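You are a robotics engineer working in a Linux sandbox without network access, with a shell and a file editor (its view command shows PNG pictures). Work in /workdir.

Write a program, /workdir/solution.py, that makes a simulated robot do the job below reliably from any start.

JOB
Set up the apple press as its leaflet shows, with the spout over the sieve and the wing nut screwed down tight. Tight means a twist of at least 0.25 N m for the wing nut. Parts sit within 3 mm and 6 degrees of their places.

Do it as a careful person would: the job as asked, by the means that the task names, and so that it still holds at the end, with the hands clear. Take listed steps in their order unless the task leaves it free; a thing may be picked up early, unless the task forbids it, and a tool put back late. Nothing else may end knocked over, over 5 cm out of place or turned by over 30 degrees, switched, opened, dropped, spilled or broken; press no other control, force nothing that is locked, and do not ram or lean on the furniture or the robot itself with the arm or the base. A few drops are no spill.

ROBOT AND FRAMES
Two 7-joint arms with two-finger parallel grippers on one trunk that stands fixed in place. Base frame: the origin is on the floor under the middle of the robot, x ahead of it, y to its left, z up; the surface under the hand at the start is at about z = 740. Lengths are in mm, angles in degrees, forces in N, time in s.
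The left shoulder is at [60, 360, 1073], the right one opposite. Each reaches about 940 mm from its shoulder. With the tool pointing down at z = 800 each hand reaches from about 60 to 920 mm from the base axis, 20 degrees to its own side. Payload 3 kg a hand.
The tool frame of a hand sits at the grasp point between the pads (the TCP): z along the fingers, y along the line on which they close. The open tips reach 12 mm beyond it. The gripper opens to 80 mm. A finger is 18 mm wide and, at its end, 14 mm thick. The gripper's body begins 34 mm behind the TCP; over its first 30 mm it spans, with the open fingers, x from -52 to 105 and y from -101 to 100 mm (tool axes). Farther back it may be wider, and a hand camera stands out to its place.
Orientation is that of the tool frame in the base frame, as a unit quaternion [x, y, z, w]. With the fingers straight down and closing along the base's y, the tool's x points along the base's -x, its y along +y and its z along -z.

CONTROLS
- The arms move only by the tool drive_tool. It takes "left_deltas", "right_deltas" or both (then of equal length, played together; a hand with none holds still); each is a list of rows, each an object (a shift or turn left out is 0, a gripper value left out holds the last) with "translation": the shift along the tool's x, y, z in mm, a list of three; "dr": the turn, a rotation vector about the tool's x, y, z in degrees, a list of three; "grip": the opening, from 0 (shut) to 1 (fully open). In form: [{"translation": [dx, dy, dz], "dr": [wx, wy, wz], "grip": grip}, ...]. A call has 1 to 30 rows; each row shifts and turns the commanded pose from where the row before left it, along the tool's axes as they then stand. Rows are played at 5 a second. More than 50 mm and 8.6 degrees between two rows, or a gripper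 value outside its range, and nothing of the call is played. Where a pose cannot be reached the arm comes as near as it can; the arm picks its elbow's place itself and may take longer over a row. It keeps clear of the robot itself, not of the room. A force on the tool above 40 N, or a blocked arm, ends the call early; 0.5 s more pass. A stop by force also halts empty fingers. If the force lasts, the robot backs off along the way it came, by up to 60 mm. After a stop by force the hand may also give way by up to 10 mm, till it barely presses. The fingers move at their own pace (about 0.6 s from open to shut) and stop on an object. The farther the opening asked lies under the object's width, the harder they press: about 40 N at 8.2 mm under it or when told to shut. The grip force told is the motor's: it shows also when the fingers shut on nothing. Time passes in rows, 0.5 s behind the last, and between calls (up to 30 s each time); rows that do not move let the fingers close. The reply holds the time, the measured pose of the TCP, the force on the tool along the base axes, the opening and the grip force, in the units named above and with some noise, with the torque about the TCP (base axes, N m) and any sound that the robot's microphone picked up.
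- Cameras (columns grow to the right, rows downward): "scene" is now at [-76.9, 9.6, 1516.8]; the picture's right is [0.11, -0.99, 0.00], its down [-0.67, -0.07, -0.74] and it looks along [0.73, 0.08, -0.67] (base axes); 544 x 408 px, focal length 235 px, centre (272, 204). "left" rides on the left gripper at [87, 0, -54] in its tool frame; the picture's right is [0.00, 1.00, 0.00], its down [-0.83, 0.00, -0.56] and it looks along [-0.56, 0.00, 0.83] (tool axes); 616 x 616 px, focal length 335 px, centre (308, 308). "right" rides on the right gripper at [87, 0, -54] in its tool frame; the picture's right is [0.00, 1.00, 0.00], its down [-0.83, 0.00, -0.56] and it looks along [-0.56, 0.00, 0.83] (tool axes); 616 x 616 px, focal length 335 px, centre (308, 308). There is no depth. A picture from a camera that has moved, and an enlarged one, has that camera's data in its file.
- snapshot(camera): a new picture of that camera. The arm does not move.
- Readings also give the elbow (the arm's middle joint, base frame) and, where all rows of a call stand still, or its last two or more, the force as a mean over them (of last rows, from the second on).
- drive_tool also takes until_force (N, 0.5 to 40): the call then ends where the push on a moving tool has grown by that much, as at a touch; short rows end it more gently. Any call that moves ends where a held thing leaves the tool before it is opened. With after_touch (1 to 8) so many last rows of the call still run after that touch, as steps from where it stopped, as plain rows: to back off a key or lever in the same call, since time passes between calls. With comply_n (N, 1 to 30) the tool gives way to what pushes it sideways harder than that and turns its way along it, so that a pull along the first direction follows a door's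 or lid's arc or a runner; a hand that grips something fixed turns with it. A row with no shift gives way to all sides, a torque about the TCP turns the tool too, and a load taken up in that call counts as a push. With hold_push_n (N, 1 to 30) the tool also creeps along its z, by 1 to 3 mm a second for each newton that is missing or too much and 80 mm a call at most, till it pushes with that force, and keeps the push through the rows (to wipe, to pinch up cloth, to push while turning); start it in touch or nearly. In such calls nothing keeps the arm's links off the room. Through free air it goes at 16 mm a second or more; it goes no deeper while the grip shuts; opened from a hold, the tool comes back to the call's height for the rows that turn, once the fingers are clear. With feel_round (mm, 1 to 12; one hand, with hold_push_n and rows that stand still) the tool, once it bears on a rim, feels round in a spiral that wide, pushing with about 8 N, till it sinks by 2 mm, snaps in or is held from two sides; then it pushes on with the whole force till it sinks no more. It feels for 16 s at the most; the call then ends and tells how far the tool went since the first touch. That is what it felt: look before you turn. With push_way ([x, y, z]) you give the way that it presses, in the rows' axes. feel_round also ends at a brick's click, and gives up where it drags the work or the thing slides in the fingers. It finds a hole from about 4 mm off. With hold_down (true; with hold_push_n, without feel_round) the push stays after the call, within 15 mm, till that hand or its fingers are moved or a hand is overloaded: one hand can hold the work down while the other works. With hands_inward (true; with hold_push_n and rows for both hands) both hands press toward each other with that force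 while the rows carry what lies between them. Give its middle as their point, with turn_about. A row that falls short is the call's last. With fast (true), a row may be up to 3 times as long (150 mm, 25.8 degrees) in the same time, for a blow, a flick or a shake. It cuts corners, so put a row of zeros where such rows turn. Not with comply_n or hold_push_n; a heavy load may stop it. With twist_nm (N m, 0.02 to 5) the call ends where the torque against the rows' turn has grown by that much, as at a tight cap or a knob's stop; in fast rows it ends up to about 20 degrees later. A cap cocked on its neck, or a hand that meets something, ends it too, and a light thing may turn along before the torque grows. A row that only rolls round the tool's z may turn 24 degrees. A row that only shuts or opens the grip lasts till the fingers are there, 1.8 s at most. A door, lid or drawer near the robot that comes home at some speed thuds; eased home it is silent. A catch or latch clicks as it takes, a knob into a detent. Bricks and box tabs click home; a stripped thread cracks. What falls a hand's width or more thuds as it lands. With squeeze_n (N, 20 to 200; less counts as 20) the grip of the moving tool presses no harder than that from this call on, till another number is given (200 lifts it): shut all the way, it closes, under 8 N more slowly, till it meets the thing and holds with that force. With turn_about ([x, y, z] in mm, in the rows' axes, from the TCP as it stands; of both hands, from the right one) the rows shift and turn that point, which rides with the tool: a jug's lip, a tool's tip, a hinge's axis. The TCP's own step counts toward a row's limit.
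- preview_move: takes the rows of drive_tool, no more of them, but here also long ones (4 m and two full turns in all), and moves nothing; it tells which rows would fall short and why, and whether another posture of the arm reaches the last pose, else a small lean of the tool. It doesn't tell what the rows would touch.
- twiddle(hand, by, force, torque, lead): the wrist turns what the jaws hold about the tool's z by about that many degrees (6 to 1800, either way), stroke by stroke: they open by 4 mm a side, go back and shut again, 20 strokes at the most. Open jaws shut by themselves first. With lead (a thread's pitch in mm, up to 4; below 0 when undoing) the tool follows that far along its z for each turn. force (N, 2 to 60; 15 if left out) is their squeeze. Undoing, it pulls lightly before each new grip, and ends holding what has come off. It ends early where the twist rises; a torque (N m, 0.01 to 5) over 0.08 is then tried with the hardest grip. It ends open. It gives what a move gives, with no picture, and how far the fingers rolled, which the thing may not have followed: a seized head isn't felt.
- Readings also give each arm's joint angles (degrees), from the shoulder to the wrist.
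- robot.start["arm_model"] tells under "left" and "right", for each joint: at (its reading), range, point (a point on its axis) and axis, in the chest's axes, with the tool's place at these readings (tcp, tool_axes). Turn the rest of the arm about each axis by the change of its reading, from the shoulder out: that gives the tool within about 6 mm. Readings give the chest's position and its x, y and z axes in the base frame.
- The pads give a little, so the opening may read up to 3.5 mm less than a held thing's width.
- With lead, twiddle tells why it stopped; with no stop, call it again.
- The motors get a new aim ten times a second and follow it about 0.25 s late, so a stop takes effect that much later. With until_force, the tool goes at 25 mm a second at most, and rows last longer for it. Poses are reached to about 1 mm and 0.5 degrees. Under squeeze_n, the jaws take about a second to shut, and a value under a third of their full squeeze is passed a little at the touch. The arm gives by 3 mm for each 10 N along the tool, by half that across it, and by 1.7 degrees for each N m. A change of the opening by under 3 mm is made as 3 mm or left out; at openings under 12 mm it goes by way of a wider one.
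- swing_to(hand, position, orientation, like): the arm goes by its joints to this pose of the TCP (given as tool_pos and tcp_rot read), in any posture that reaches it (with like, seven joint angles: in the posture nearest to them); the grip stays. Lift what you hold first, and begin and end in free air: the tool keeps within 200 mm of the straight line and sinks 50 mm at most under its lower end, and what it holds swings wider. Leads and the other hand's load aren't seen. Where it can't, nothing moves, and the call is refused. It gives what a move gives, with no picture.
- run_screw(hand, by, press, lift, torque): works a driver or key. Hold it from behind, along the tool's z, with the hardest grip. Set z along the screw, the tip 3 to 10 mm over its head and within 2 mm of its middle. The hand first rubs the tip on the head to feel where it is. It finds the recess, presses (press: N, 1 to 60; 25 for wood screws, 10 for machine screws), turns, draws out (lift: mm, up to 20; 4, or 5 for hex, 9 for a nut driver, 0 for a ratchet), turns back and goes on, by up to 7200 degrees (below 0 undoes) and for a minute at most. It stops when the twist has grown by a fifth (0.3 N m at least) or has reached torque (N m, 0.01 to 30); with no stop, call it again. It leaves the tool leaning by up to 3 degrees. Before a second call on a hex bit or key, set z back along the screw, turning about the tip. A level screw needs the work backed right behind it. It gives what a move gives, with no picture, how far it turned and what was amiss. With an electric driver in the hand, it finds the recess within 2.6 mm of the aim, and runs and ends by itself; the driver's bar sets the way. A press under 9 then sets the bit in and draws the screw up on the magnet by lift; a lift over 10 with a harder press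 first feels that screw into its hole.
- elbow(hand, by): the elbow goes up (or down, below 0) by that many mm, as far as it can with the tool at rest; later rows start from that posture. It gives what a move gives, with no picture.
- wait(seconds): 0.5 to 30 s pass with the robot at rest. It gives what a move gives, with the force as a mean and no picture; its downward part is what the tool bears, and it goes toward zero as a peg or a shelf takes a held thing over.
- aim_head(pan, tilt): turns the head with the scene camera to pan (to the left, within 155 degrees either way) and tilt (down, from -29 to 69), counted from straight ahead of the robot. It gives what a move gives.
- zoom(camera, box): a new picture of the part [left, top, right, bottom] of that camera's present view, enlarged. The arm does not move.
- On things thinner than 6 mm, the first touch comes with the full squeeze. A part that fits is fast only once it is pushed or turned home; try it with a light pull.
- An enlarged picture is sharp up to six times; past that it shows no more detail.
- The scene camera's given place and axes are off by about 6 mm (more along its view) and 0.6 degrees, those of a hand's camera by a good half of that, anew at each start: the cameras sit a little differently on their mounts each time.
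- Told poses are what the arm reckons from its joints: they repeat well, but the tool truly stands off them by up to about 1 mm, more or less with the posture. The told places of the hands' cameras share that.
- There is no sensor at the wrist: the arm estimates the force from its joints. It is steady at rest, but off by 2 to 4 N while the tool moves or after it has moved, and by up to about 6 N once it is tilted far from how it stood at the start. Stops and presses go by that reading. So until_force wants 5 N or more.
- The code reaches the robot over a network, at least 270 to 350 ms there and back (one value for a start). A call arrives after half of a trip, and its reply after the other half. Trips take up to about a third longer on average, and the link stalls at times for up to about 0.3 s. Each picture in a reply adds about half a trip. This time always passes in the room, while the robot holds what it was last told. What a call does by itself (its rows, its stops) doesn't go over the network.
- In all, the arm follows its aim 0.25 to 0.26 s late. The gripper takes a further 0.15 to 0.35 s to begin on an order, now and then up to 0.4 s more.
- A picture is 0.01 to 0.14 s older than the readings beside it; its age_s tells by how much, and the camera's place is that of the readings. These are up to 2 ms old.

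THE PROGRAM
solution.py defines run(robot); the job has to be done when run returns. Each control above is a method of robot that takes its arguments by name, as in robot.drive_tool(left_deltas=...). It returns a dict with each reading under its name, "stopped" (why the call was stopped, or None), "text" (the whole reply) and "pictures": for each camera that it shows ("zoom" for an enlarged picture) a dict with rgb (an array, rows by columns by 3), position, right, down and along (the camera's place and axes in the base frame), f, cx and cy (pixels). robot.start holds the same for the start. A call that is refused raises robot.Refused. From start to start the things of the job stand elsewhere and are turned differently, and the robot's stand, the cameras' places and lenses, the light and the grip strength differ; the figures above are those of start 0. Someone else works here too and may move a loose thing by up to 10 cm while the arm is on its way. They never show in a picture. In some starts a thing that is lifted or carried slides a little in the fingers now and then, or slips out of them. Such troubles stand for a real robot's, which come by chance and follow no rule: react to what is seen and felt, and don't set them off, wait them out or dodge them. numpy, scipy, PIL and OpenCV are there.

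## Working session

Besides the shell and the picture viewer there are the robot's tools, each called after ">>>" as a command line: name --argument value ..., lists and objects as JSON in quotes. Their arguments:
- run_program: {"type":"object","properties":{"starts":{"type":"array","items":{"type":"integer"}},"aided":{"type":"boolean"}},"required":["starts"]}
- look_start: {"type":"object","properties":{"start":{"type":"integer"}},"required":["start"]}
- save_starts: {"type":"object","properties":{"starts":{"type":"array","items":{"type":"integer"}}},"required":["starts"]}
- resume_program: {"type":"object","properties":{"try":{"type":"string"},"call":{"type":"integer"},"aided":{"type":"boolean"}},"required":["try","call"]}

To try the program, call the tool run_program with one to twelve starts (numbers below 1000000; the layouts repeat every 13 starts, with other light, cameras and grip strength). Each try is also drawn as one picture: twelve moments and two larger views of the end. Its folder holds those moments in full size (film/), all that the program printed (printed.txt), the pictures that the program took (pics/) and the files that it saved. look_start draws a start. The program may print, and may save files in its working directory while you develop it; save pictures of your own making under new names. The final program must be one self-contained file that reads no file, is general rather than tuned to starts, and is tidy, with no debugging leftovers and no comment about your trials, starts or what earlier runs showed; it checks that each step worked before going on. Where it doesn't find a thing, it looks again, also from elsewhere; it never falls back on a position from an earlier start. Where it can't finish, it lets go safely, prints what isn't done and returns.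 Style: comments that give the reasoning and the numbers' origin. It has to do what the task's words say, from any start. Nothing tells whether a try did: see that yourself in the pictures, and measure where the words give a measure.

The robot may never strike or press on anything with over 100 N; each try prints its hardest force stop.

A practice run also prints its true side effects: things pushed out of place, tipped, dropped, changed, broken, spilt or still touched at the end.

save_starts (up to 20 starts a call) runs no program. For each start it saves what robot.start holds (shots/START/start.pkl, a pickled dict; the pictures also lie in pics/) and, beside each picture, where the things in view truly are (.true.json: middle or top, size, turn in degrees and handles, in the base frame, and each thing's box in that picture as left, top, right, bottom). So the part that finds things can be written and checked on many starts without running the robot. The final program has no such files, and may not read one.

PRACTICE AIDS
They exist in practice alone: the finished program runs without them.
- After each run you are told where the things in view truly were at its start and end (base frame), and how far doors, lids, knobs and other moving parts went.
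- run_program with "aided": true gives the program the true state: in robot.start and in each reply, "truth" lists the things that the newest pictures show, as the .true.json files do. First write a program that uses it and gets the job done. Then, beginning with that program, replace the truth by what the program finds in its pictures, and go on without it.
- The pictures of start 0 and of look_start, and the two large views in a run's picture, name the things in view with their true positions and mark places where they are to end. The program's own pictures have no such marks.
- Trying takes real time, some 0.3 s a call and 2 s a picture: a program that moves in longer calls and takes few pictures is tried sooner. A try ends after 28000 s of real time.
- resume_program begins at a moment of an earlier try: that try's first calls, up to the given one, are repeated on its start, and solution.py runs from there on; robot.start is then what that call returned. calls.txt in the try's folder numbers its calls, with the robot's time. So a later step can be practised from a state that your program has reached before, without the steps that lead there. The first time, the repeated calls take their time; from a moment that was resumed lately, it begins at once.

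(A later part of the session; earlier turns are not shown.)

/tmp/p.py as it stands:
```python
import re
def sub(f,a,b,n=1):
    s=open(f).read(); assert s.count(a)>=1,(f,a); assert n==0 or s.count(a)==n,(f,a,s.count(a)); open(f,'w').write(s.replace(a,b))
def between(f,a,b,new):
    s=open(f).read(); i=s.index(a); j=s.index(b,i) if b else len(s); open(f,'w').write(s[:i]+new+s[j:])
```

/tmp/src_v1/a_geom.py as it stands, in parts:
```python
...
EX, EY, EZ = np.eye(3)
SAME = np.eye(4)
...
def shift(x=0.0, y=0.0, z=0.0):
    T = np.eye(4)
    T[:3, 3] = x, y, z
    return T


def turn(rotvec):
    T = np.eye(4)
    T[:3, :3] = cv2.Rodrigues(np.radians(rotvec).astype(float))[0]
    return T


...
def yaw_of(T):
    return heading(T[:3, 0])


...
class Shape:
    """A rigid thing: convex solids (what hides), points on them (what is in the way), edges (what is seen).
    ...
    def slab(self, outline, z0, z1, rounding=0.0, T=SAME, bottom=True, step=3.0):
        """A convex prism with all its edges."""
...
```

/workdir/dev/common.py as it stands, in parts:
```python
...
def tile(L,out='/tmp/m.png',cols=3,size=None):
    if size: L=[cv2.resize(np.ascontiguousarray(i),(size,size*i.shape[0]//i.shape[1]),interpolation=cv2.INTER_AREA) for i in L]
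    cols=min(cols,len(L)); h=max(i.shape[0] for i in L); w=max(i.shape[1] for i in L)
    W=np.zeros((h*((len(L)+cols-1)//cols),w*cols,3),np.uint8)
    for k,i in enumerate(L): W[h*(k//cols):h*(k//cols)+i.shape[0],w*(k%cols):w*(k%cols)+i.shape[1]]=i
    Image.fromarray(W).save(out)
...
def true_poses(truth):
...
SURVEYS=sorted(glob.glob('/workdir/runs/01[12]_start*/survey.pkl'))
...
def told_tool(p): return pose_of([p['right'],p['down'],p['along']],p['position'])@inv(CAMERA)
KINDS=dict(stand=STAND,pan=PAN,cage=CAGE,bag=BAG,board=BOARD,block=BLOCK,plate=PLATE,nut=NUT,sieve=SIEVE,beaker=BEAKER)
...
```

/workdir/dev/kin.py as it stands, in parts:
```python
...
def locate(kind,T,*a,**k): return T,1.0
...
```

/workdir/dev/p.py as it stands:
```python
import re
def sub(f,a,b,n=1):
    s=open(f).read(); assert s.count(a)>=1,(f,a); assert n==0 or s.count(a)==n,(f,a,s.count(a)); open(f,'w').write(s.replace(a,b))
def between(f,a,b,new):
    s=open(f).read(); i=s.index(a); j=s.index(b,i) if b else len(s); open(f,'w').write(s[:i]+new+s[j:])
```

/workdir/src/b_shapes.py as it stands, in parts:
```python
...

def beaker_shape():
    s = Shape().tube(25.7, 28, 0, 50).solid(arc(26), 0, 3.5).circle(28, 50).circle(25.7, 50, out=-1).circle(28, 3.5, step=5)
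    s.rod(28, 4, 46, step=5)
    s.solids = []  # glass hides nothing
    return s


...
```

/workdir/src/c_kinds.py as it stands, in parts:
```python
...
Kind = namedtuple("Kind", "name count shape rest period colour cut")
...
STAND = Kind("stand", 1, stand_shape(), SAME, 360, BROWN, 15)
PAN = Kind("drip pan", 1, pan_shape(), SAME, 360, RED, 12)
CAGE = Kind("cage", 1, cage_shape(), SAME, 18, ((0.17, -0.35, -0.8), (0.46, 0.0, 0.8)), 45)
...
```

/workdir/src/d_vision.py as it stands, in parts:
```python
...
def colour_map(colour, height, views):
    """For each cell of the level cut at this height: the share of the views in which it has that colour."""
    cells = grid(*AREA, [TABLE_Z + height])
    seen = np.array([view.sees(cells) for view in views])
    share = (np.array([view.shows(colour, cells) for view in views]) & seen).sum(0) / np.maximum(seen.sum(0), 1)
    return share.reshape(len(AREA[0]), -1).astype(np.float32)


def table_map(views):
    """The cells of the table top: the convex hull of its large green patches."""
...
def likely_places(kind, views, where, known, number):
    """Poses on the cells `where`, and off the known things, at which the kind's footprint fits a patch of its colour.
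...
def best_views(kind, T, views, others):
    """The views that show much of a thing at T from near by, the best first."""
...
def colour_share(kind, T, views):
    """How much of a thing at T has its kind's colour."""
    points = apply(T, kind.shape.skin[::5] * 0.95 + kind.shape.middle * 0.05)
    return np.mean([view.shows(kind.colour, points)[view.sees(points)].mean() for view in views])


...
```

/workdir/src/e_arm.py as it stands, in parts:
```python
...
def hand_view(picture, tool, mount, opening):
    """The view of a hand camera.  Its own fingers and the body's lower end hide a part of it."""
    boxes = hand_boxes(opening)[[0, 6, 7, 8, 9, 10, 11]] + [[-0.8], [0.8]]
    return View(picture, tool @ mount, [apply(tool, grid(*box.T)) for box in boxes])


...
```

View /tmp/m.png

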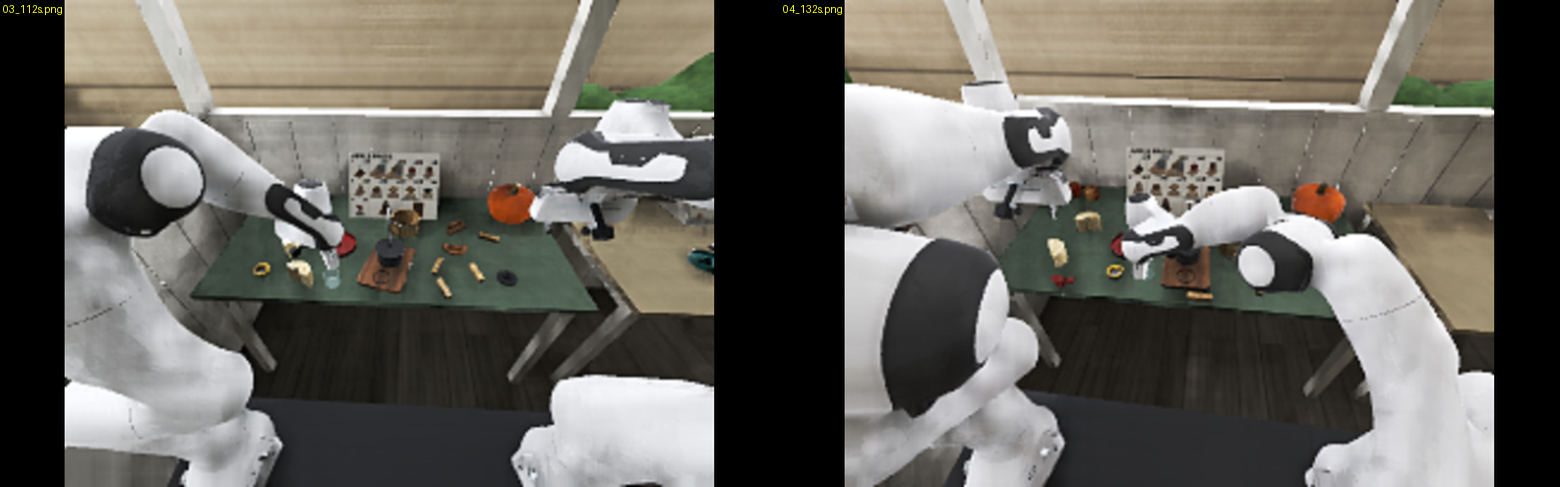

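```bash
cd /workdir; cat > /tmp/e.py <<'E'
exec(open('/workdir/dev/p.py').read())
f='/workdir/src/b_shapes.py'
sub(f,'def beaker_shape():','''def leaflet_shape():
    """A tent of card, with its ridge along y."""
    return Shape().slab(np.array([(-96.5, 0), (96.5, 0), (0, 265)]), -210, 210, T=turn(90 * EX), step=8)


def beaker_shape():''')
f='/workdir/src/c_kinds.py'
sub(f,'PAN = Kind(','''LEAFLET = Kind("leaflet", 1, leaflet_shape(), SAME, 180, ((0.06, -0.05, -0.1), (0.26, 0.2, 1.3)), 10)
PAN = Kind(''')
E
python3 /tmp/e.py; ls /tmp/cal.pkl; cat > /tmp/t.py <<'E'
exec(open('/workdir/dev/common.py').read())
CAL=pickle.load(open('/tmp/cal.pkl','rb')); IM=[]
for f in SURVEYS:
    truth,log,start=pickle.load(open(f,'rb')); tp=true_poses(truth)
    L=[e for e in log if e['tag'] in('survey','stand')]
    views=[hand_view(e['pic'],shift(*CAL[f,e['side']][2])@told_tool(e['pic']),CAL[f,e['side']][0],80) for e in L]
    top=table_map(views); known=[(KINDS[n].shape,T) for n,T in tp]; t=time.time()
    c=likely_places(LEAFLET,views,top,known,3); out=[]
    for T in c:
        good=best_views(LEAFLET,T,views,known)[:3]; X,s=locate(LEAFLET,T,good,18,180,known)
        out.append(f"{T[:2,3]} {yaw_of(T):.0f} -> {X[:2,3]} {yaw_of(X):.1f} s={s:.2f} c={colour_share(LEAFLET,X,good):.2f}")
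    print(int(f.split('start')[1].split('/')[0])%13,f"{time.time()-t:.1f}s",*out,sep=' | ')
    IM.append(np.dstack([colour_map(LEAFLET.colour,10,views)*255,top*80,top*0]).astype(np.uint8)[::-1,::-1])
tile(IM,cols=4)
E
python3 /tmp/t.py
```

```text
/tmp/cal.pkl
0 | 1.6s | [1108.  268.] 90 -> [1107.52  261.55] 3.4 s=0.19 c=0.65 | [1024.  204.] 0 -> [1033.83  185.24] 2.6 s=0.37 c=0.73 | [1024.  108.] 0 -> [1030.33  108.3 ] 0.4 s=0.24 c=0.80
1 | 1.4s | [988. 212.] 0 -> [997.75 201.79] 2.1 s=0.38 c=0.68 | [988. 120.] 0 -> [1000.58  121.17] 2.0 s=0.48 c=0.79 | [1084.  308.] 105 -> [1068.32  302.48] -178.5 s=0.19 c=0.63
3 | 1.5s | [1080.  220.] 90 -> [1080.46  200.66] 65.4 s=0.14 c=0.60 | [1044.  156.] 0 -> [1049.67  148.92] 2.4 s=0.28 c=0.69 | [1100.  172.] 120 -> [1080.11  176.03] 168.7 s=0.19 c=0.74
10 | 1.6s | [1116.  132.] 90 -> [1123.49  132.42] 90.0 s=0.17 c=0.79 | [1004.   68.] 0 -> [1009.9    64.34] 0.0 s=0.22 c=0.63 | [1116.  -76.] 90 -> [1127.32  -58.16] 127.8 s=0.14 c=0.70
12 | 1.6s | [1116.   88.] 90 -> [1123.54   85.08] 98.1 s=0.25 c=0.77 | [996. -56.] 0 -> [1001.85  -57.88] -0.1 s=0.54 c=0.72 | [996.  20.] 0 -> [1001.68   10.48] -0.2 s=0.24 c=0.61
2 | 1.6s | [1116.  104.] 90 -> [1106.9   112.79] 100.4 s=0.22 c=0.75 | [996.  36.] 0 -> [1010.85   25.45] 5.2 s=0.14 c=0.61 | [1116. -100.] 90 -> [1113.62  -85.38] 122.4 s=0.16 c=0.71
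7 | 1.6s | [1116.  112.] 90 -> [1119.28  121.5 ] 100.8 s=0.22 c=0.78 | [996.  28.] 0 -> [1005.19   27.37] -1.9 s=0.42 c=0.65 | [996. -28.] 0 -> [1001.28  -26.72] -2.9 s=0.18 c=0.74
9 | 1.7s | [1116.  236.] 90 -> [1125.56  248.83] 95.4 s=0.16 c=0.77 | [1116.   36.] 90 -> [1125.29   19.68] 89.9 s=0.25 c=0.77 | [1000.  156.] 0 -> [1011.99  137.09] -2.6 s=0.43 c=0.72
11 | 1.8s | [968. 188.] 0 -> [978.99 170.6 ] 5.0 s=0.29 c=0.68 | [968. 100.] 0 -> [985.04 101.3 ] 5.0 s=0.44 c=0.80 | [972.  48.] 0 -> [988.   67.1] 5.0 s=0.39 c=0.74
5 | 1.6s | [1104.  196.] 90 -> [1117.02  198.38] 143.8 s=0.19 c=0.73 | [1064.  192.] 90 -> [1065.71  211.33] 179.8 s=0.35 c=0.58 | [1056.  120.] 0 -> [1065.36  129.67] -0.2 s=0.37 c=0.66
4 | 1.7s | [968. 124.] 0 -> [984.82 119.13] 11.0 s=0.17 c=0.65 | [1084.  184.] 90 -> [1094.4   184.81] 93.0 s=0.19 c=0.72 | [1000.  -12.] 15 -> [1010.46  -11.33] 9.1 s=0.25 c=0.71
6 | 1.8s | [964.  52.] 0 -> [961.36  65.11] 3.3 s=0.21 c=0.59 | [964. -20.] 0 -> [965.83 -17.48] 3.0 s=0.21 c=0.72 | [964. -80.] 0 -> [954.95 -84.24] -62.1 s=0.18 c=0.50
8 | 1.5s | [1068.  188.] 90 -> [1062.47  207.96] 179.7 s=0.24 c=0.59 | [1104.  184.] 90 -> [1117.26  196.57] 108.9 s=0.16 c=0.73 | [1056.  116.] 0 -> [1058.92  133.61] -8.7 s=0.14 c=0.71
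```

View /tmp/m.png

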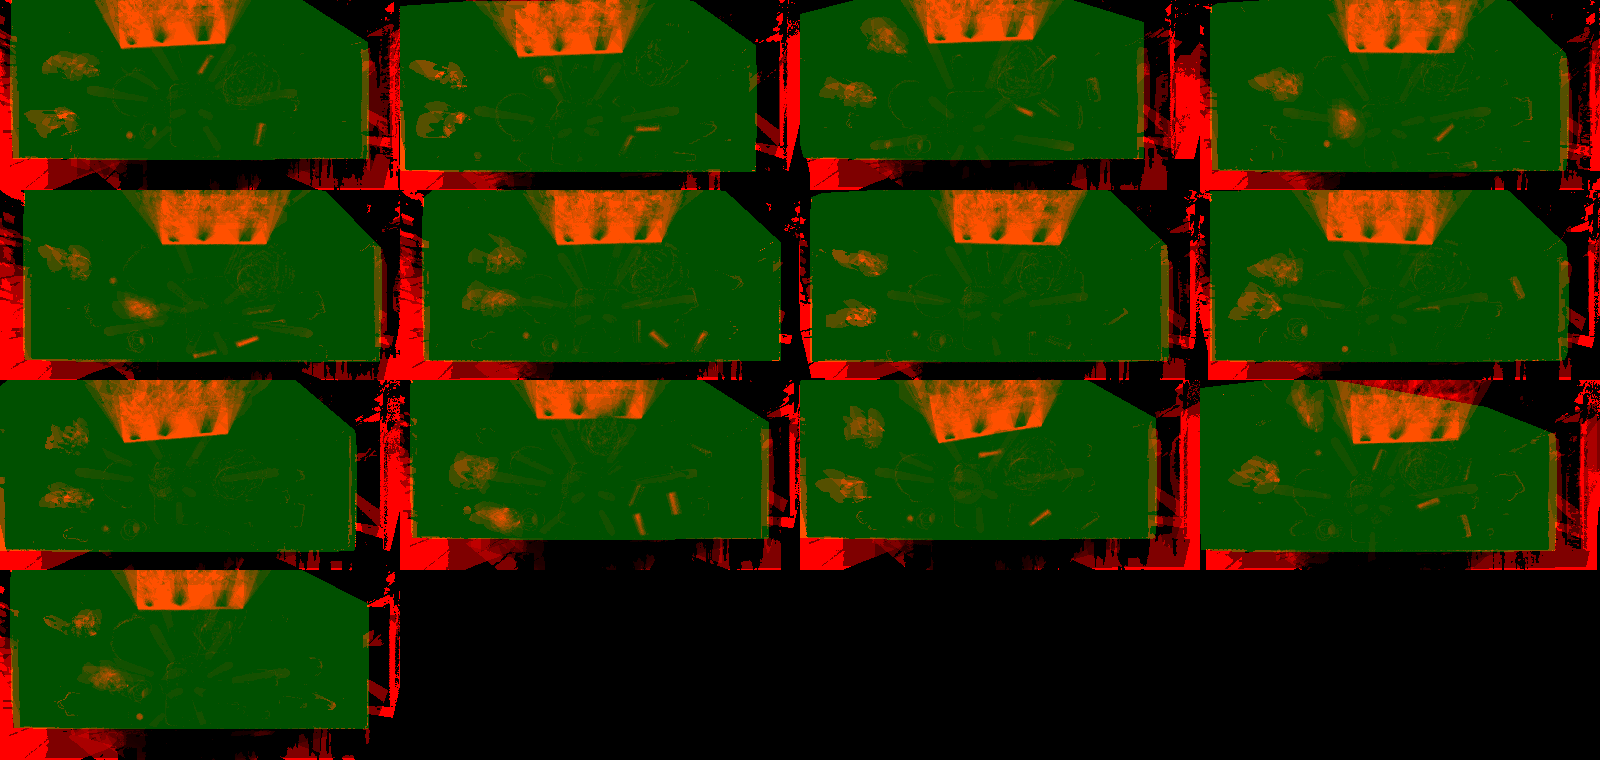

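```bash
cd /workdir; ls; wc -l src/*.py dev/*.py; cat src/a_geom.py src/b_shapes.py
```

```text
dev
pics
runs
shots
solution.py
src
start0
   208 src/a_geom.py
   108 src/b_shapes.py
    35 src/c_kinds.py
   396 src/d_vision.py
   186 src/e_arm.py
   246 src/f_plan.py
   649 src/g_job.py
     9 dev/build.py
    36 dev/common.py
    12 dev/crop.py
    43 dev/dims_fing.py
    65 dev/dims_parts.py
    25 dev/dims_stand.py
    19 dev/dims_stand2.py
    76 dev/fit0.py
    57 dev/kin.py
    25 dev/lg.py
    46 dev/lib0.py
    14 dev/mont.py
     7 dev/off.py
     5 dev/p.py
     4 dev/t.py
    14 dev/t_det.py
    37 dev/t_plan.py
    86 dev/x_log.py
    27 dev/x_nut.py
    15 dev/x_run.py
    41 dev/x_survey.py
  2491 total
import itertools
from collections import Counter, namedtuple

import cv2
import numpy as np
from scipy import ndimage
from scipy.spatial import cKDTree
from scipy.spatial.transform import Rotation

# ======================================================================================
# Geometry.  Lengths in mm, angles in degrees, poses as 4 x 4 matrices.
# ======================================================================================
EX, EY, EZ = np.eye(3)
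SAME = np.eye(4)


def norm(v):
    return np.linalg.norm(v, axis=-1)


def unit(v):
    return v / np.maximum(norm(v), 1e-9)[..., None]


def wrap(angle, period=360.0):
    return (angle + period / 2) % period - period / 2


def pose_of(axes, position=(0.0, 0.0, 0.0)):
    """The pose with these x, y and z axes, which need not be quite square."""
    T = np.eye(4)
    T[:3, :3] = Rotation.from_matrix(np.array(axes, float).T).as_matrix()
    T[:3, 3] = position
    return T


def shift(x=0.0, y=0.0, z=0.0):
    T = np.eye(4)
    T[:3, 3] = x, y, z
    return T


def turn(rotvec):
    T = np.eye(4)
    T[:3, :3] = cv2.Rodrigues(np.radians(rotvec).astype(float))[0]
    return T


def inv(T):
    return np.linalg.inv(T)


def apply(T, points):
    return np.asarray(points, float) @ T[:3, :3].T + T[:3, 3]


def rotvec_of(T):
    return Rotation.from_matrix(T[..., :3, :3]).as_rotvec(degrees=True)


def heading(v):
    return float(np.degrees(np.arctan2(v[1], v[0])))


def yaw_of(T):
    return heading(T[:3, 0])


def tilt_of(T):
    return float(np.degrees(np.arccos(np.clip(T[2, 2], -1, 1))))


def flat_pose(x, y, z, yaw):
    return shift(x, y, z) @ turn(yaw * EZ)


def raised(T, by):
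    return shift(z=by) @ T


def nudged(T, step):
    """T shifted by step[:3] and turned by step[3:] about its own origin, along the outer axes."""
    out = turn(step[3:]) @ T
    out[:3, 3] = T[:3, 3] + step[:3]
    return out


def difference(A, B):
    """The step that nudges B onto A."""
    return np.r_[A[:3, 3] - B[:3, 3], rotvec_of(A @ inv(B))]


def arc(radius, start=0.0, end=360.0, count=24):
    a = np.radians(np.linspace(start, end, count, endpoint=end - start < 360))
    return np.c_[np.cos(a), np.sin(a)] * radius


def rectangle(x0, x1, y0, y1):
    return np.array([[x0, y0], [x1, y0], [x1, y1], [x0, y1]], float)


def span(half, step):
    """Values from -half to half, with 0 among them."""
    return np.arange(-(half // step), half // step + 1) * step


def grid(*axes):
    return np.stack(np.meshgrid(*axes, indexing="ij"), -1).reshape(-1, len(axes)).astype(float)


class Shape:
    """A rigid thing: convex solids (what hides), points on them (what is in the way), edges (what is seen).

    An edge sample is a point, the edge's direction, the normals of the two faces that meet there, the
    radius by which the edge is rounded, and a flag for a drawn line.  A rod's outline has no faces: both
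    normals are zero, and its direction tells on which side of the axis it lies.
    """

    def __init__(self):
        self.solids = []
        self.skin = np.zeros((0, 3))
        self.edges = np.zeros((0, 14))

    @property
    def middle(self):
        return (self.skin.min(0) + self.skin.max(0)) / 2

    def solid(self, outline, z0, z1, T=SAME):
        """A prism over a convex, anticlockwise outline."""
        side = np.roll(outline, -1, 0) - outline
        normals = np.vstack([unit(np.c_[side[:, 1], -side[:, 0], np.zeros(len(side))]), -EZ, EZ])
        offsets = np.r_[(normals[:-2, :2] * outline).sum(1), -z0, z1]
        rim = np.vstack([np.linspace(p, p + s, int(norm(s) / 5) + 1, endpoint=False) for p, s in zip(outline, side)])
        inner = grid(*[np.arange(low + 4, high - 2, 8) for low, high in zip(outline.min(0), outline.max(0))])
        inner = inner[(inner @ normals[:-2, :2].T < offsets[:-2]).all(1)]
        layers = [(rim, z) for z in np.linspace(z0, z1, int((z1 - z0) / 12) + 2)] + [(inner, z0), (inner, z1)]
        self.skin = np.vstack([self.skin] + [apply(T, np.c_[flat, np.full(len(flat), z)]) for flat, z in layers])
        normals = normals @ T[:3, :3].T
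        self.solids.append((normals, offsets + normals @ T[:3, 3]))
        return self

    def tube(self, inner, outer, z0, z1, start=0.0, end=360.0, count=16, T=SAME):
        """A round wall as a ring of convex pieces."""
        angles = np.linspace(start, end, count + 1)
        for a, b in zip(angles, angles[1:]):
            self.solid(np.vstack([arc(outer, a, b, 3), arc(inner, a, b, 2)[::-1]]), z0, z1, T)
        return self

    def edge(self, points, along, face_a, face_b, rounding=0.0, T=SAME, drawn=False):
        vectors = [np.broadcast_to(v, points.shape) @ T[:3, :3].T for v in (along, face_a, face_b)]
        rows = np.hstack([apply(T, points), *vectors, np.tile([rounding, drawn], (len(points), 1))])
        self.edges = np.vstack([self.edges, rows])
        return self

    def line(self, p, q, face_a, face_b, rounding=0.0, T=SAME, step=3.0, drawn=False):
        p, q = np.array(p, float), np.array(q, float)
        count = max(2, int(norm(q - p) / step))
        points = p + np.outer((np.arange(count) + 1) / (count + 1), q - p)
        return self.edge(points, unit(q - p), face_a, face_b, rounding, T, drawn)

    def circle(self, radius, z, up=1, out=1, start=0.0, end=360.0, T=SAME, step=3.0):
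        """The rim between a level face (facing up or down) and a round wall (facing out or in)."""
        count = max(8, int(np.radians(end - start) * radius / step))
        radial = np.c_[arc(1.0, start, end, count), np.zeros(count)]
        return self.edge(radial * radius + z * EZ, np.cross(EZ, radial), up * EZ, out * radial, 0.0, T)

    def rod(self, radius, z0, z1, step=3.0):
        for ends in ((z0, z1), (z1, z0)):
            self.line(ends[0] * EZ, ends[1] * EZ, np.zeros(3), np.zeros(3), radius, step=step)
        return self

    def slab(self, outline, z0, z1, rounding=0.0, T=SAME, bottom=True, step=3.0):
        """A convex prism with all its edges."""
        self.solid(outline, z0, z1, T)
        side = np.roll(outline, -1, 0) - outline
        normals = unit(np.c_[side[:, 1], -side[:, 0], np.zeros(len(side))])
        before = np.roll(normals, 1, 0)
        inward = (normals + before) / (1 + (normals * before).sum(1, keepdims=True))
        core = np.c_[outline, np.zeros(len(outline))] - rounding * inward
        low, high = (z0 + rounding) * EZ, (z1 - rounding) * EZ
        for p, q, normal, last in zip(core, np.roll(core, -1, 0), normals, before):
            self.line(p + high, q + high, EZ, normal, rounding, T, step)
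            self.line(p + low, p + high, last, normal, rounding, T, step)
            if bottom:
                self.line(p + low, q + low, -EZ, normal, rounding, T, step)
        return self

    def hides(self, T, points, eye, slack=0.4):
        """Which of the points are hidden from the eye by this shape, standing at T and shrunk by slack."""
        back = inv(T)
        local, eye = apply(back, points), apply(back, eye)
        # The ray starts 2 mm off the point, so that an edge is not hidden by its own faces.
        local = local + 2.0 * unit(eye - local)
        hidden = np.zeros(len(points), bool)
        for normals, offsets in self.solids:
            rate = (eye - local) @ normals.T
            at = (offsets - slack - local @ normals.T) / np.where(np.abs(rate) < 1e-9, 1e-9, rate)
            enter = np.where(rate < 0, at, 0.0).max(1)
            leave = np.where(rate >= 0, at, 1.0).min(1)
            hidden |= np.maximum(enter, 0.0) < np.minimum(leave, 1.0)
        return hidden

    def distance(self, T, points):
        """A lower bound of each point's distance from this shape standing at T; below 0 inside it."""
        local = apply(inv(T), points)
        return np.min([(local @ normals.T - offsets).max(1) for normals, offsets in self.solids], axis=0)


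# ======================================================================================
# The things.  All sizes were measured in enlarged pictures of the hand cameras.
# Each part's origin is on its bottom, on the line where the spindle will be.
# ======================================================================================
TABLE_Z = 740.0
TIP_Z = 266.0  # the spindle's tip above the table
RING_X = -102.8  # the beaker's ring; the stand's x axis runs from it to the spindle


def stand_shape():
    s = Shape().solid(rectangle(-150, 90, -85, 85), 0, 18).solid(arc(45), 18, 73).solid(arc(57.75), 73.2, 80)
    s.solid(arc(6, count=8), 80, TIP_Z).rod(6, 100, 190, step=5)
    for p, q, normal in (((-134, -83), (74, -83), -EY), ((-134, 83), (74, 83), EY),
                         ((-148, -69), (-148, 69), -EX), ((88, -69), (88, 69), EX)):
        s.line((*p, 16), (*q, 16), EZ, normal, 2, step=6).line((*p, 5.6), (*q, 5.6), -EZ, normal, 2, step=9)
    s.circle(57.75, 80, step=4).circle(57.75, 73.2, up=-1, step=6)
    ring = dict(T=shift(RING_X), step=5)
    s.circle(28.75, 23.2, out=-1, **ring).circle(32, 23.2, **ring)
    return s.circle(32, 18, up=-1, **ring).circle(28.75, 18, up=-1, out=-1, **ring)


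def leaflet_shape():
    """A tent of card, with its ridge along y."""
    return Shape().slab(np.array([(-96.5, 0), (96.5, 0), (0, 265)]), -210, 210, T=turn(90 * EX), step=8)


def beaker_shape():
    s = Shape().tube(25.7, 28, 0, 50).solid(arc(26), 0, 3.5).circle(28, 50).circle(25.7, 50, out=-1).circle(28, 3.5, step=5)
    s.rod(28, 4, 46, step=5)
    s.solids = []  # glass hides nothing
    return s


def sieve_shape():
    s = Shape().tube(21, 29, 17.5, 27).solid(arc(23.5), 0, 17.5).rod(23.5, 2, 12)
    return s.circle(29, 25.8).circle(29, 17.5, up=-1).circle(21, 24.7, out=-1).circle(23.5, 0, up=-1, step=5)


def pan_shape():
    """The spout points along x."""
    s = Shape().tube(73.7, 77, 0, 22, 9, 351, 20).solid(arc(74), 0, 3.7).solid(arc(9, count=12), 0, 22.5)
    wall = dict(start=15, end=345, step=5)
    s.circle(77, 21.5, **wall).circle(73.7, 22, out=-1, **wall).circle(77, 2, up=-1, **wall)
    s.circle(9, 22.5, step=2).circle(6.4, 22.5, out=-1, step=2)
    for y in (-10.5, 10.5):
        s.slab(rectangle(75, 98.5, y - 1.5, y + 1.5), 0, 22, bottom=False, step=1.5)
    for angle in (45, 135, 225, 315):  # the lugs that centre the cage
        s.solid(rectangle(64, 74, -4, 4), 3, 16, turn(angle * EZ))
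    return s


def cage_shape():
    s = Shape()
    for angle in range(0, 360, 18):
        s.slab(rectangle(55, 62, -7.7, 7.7), 0, 80, 1.0, turn(angle * EZ), bottom=False, step=4)
    # The slats' upright edges lie too close together to tell apart; their tops and the hoops remain.
    s.edges = s.edges[np.abs(s.edges[:, 5]) < 0.5]
    for z in (8.5, 19, 60.5, 72):
        radial = np.c_[arc(1.0, count=50), np.zeros(50)]
        s.edge(63.4 * radial + z * EZ, np.cross(EZ, radial), radial, radial)
    return s


def bag_shape():
    """Half a round, bulging along y.  The cloth is lumpy and lies about 1.5 mm inside the size that the
    fingers meet, so the exact place comes from the red zigzag seam on top."""
    s = Shape().tube(13, 52.5, 0, 72, 2, 178, 8)
    s.solids = Shape().tube(15, 49.5, 3, 68, 6, 174, 6).solids
    for z, up in ((69, 1), (2, -1)):
        s.circle(50.5, z, up=up, start=8, end=172, step=4)
        for sign in (1, -1):
            s.line((sign * 14, 3, z), (sign * 47, 3, z), up * EZ, -EY, step=4)
    seam = np.c_[arc(1.0, 22.5, 157.5, 24) * np.tile([[34], [30]], (12, 1)), np.full(24, 72)]
    for p, q in zip(seam, seam[1:]):
        s.line(p, q, EZ, EZ, step=1.5, drawn=True)
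    return s


def board_shape():
    """Half a round, bulging along y, with a batten on top."""
    s = Shape().tube(7.5, 53.8, 0, 14, 1, 179, 8).slab(rectangle(-34, 34, 22, 37.5), 10, 32, 1.8, bottom=False)
    s.circle(53.8, 14, start=5, end=175).circle(53.8, 0, up=-1, start=5, end=175, step=5)
    s.circle(7.1, 14, out=-1, start=20, end=160, step=2)
    for sign in (1, -1):
        s.line((sign * 9, 0.8, 14), (sign * 53, 0.8, 14), EZ, -EY).line((sign * 9, 0.8, 0), (sign * 53, 0.8, 0), -EZ, -EY)
    return s


def block_shape():
    return Shape().slab(rectangle(-42, 42, -10, 10), 0, 20, 1.35, step=2.5)


def plate_shape():
    s = Shape().solid(arc(38), 0, 5).solid(arc(15, count=16), 0, 18.5).solid(arc(13.5, count=16), 0, 20)
    s.circle(38, 5).circle(36, 7, step=6).circle(38, 0, up=-1).circle(15, 18.5, step=2)
    return s.circle(6.6, 20, out=-1, step=1.5)


def nut_shape():
    """The wings spread along x."""
    s = Shape().solid(arc(15, count=16), 0, 30).circle(15, 0, up=-1, step=2).circle(14.5, 29.5, step=2).rod(15, 0, 7)
    wing = np.array([(14, 6.9), (40, 16), (40, 40), (26.2, 40), (14, 29.1)])
    for angle in (0, 180):
        s.slab(wing, -3.6, 3.6, 1.0, turn(angle * EZ) @ turn(90 * EX), step=2.5)
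    s.edges = s.edges[(norm(s.edges[:, :2]) > 16.5) | (s.edges[:, 12] != 1.0)]  # the wings' roots are in the hub
    return s
```

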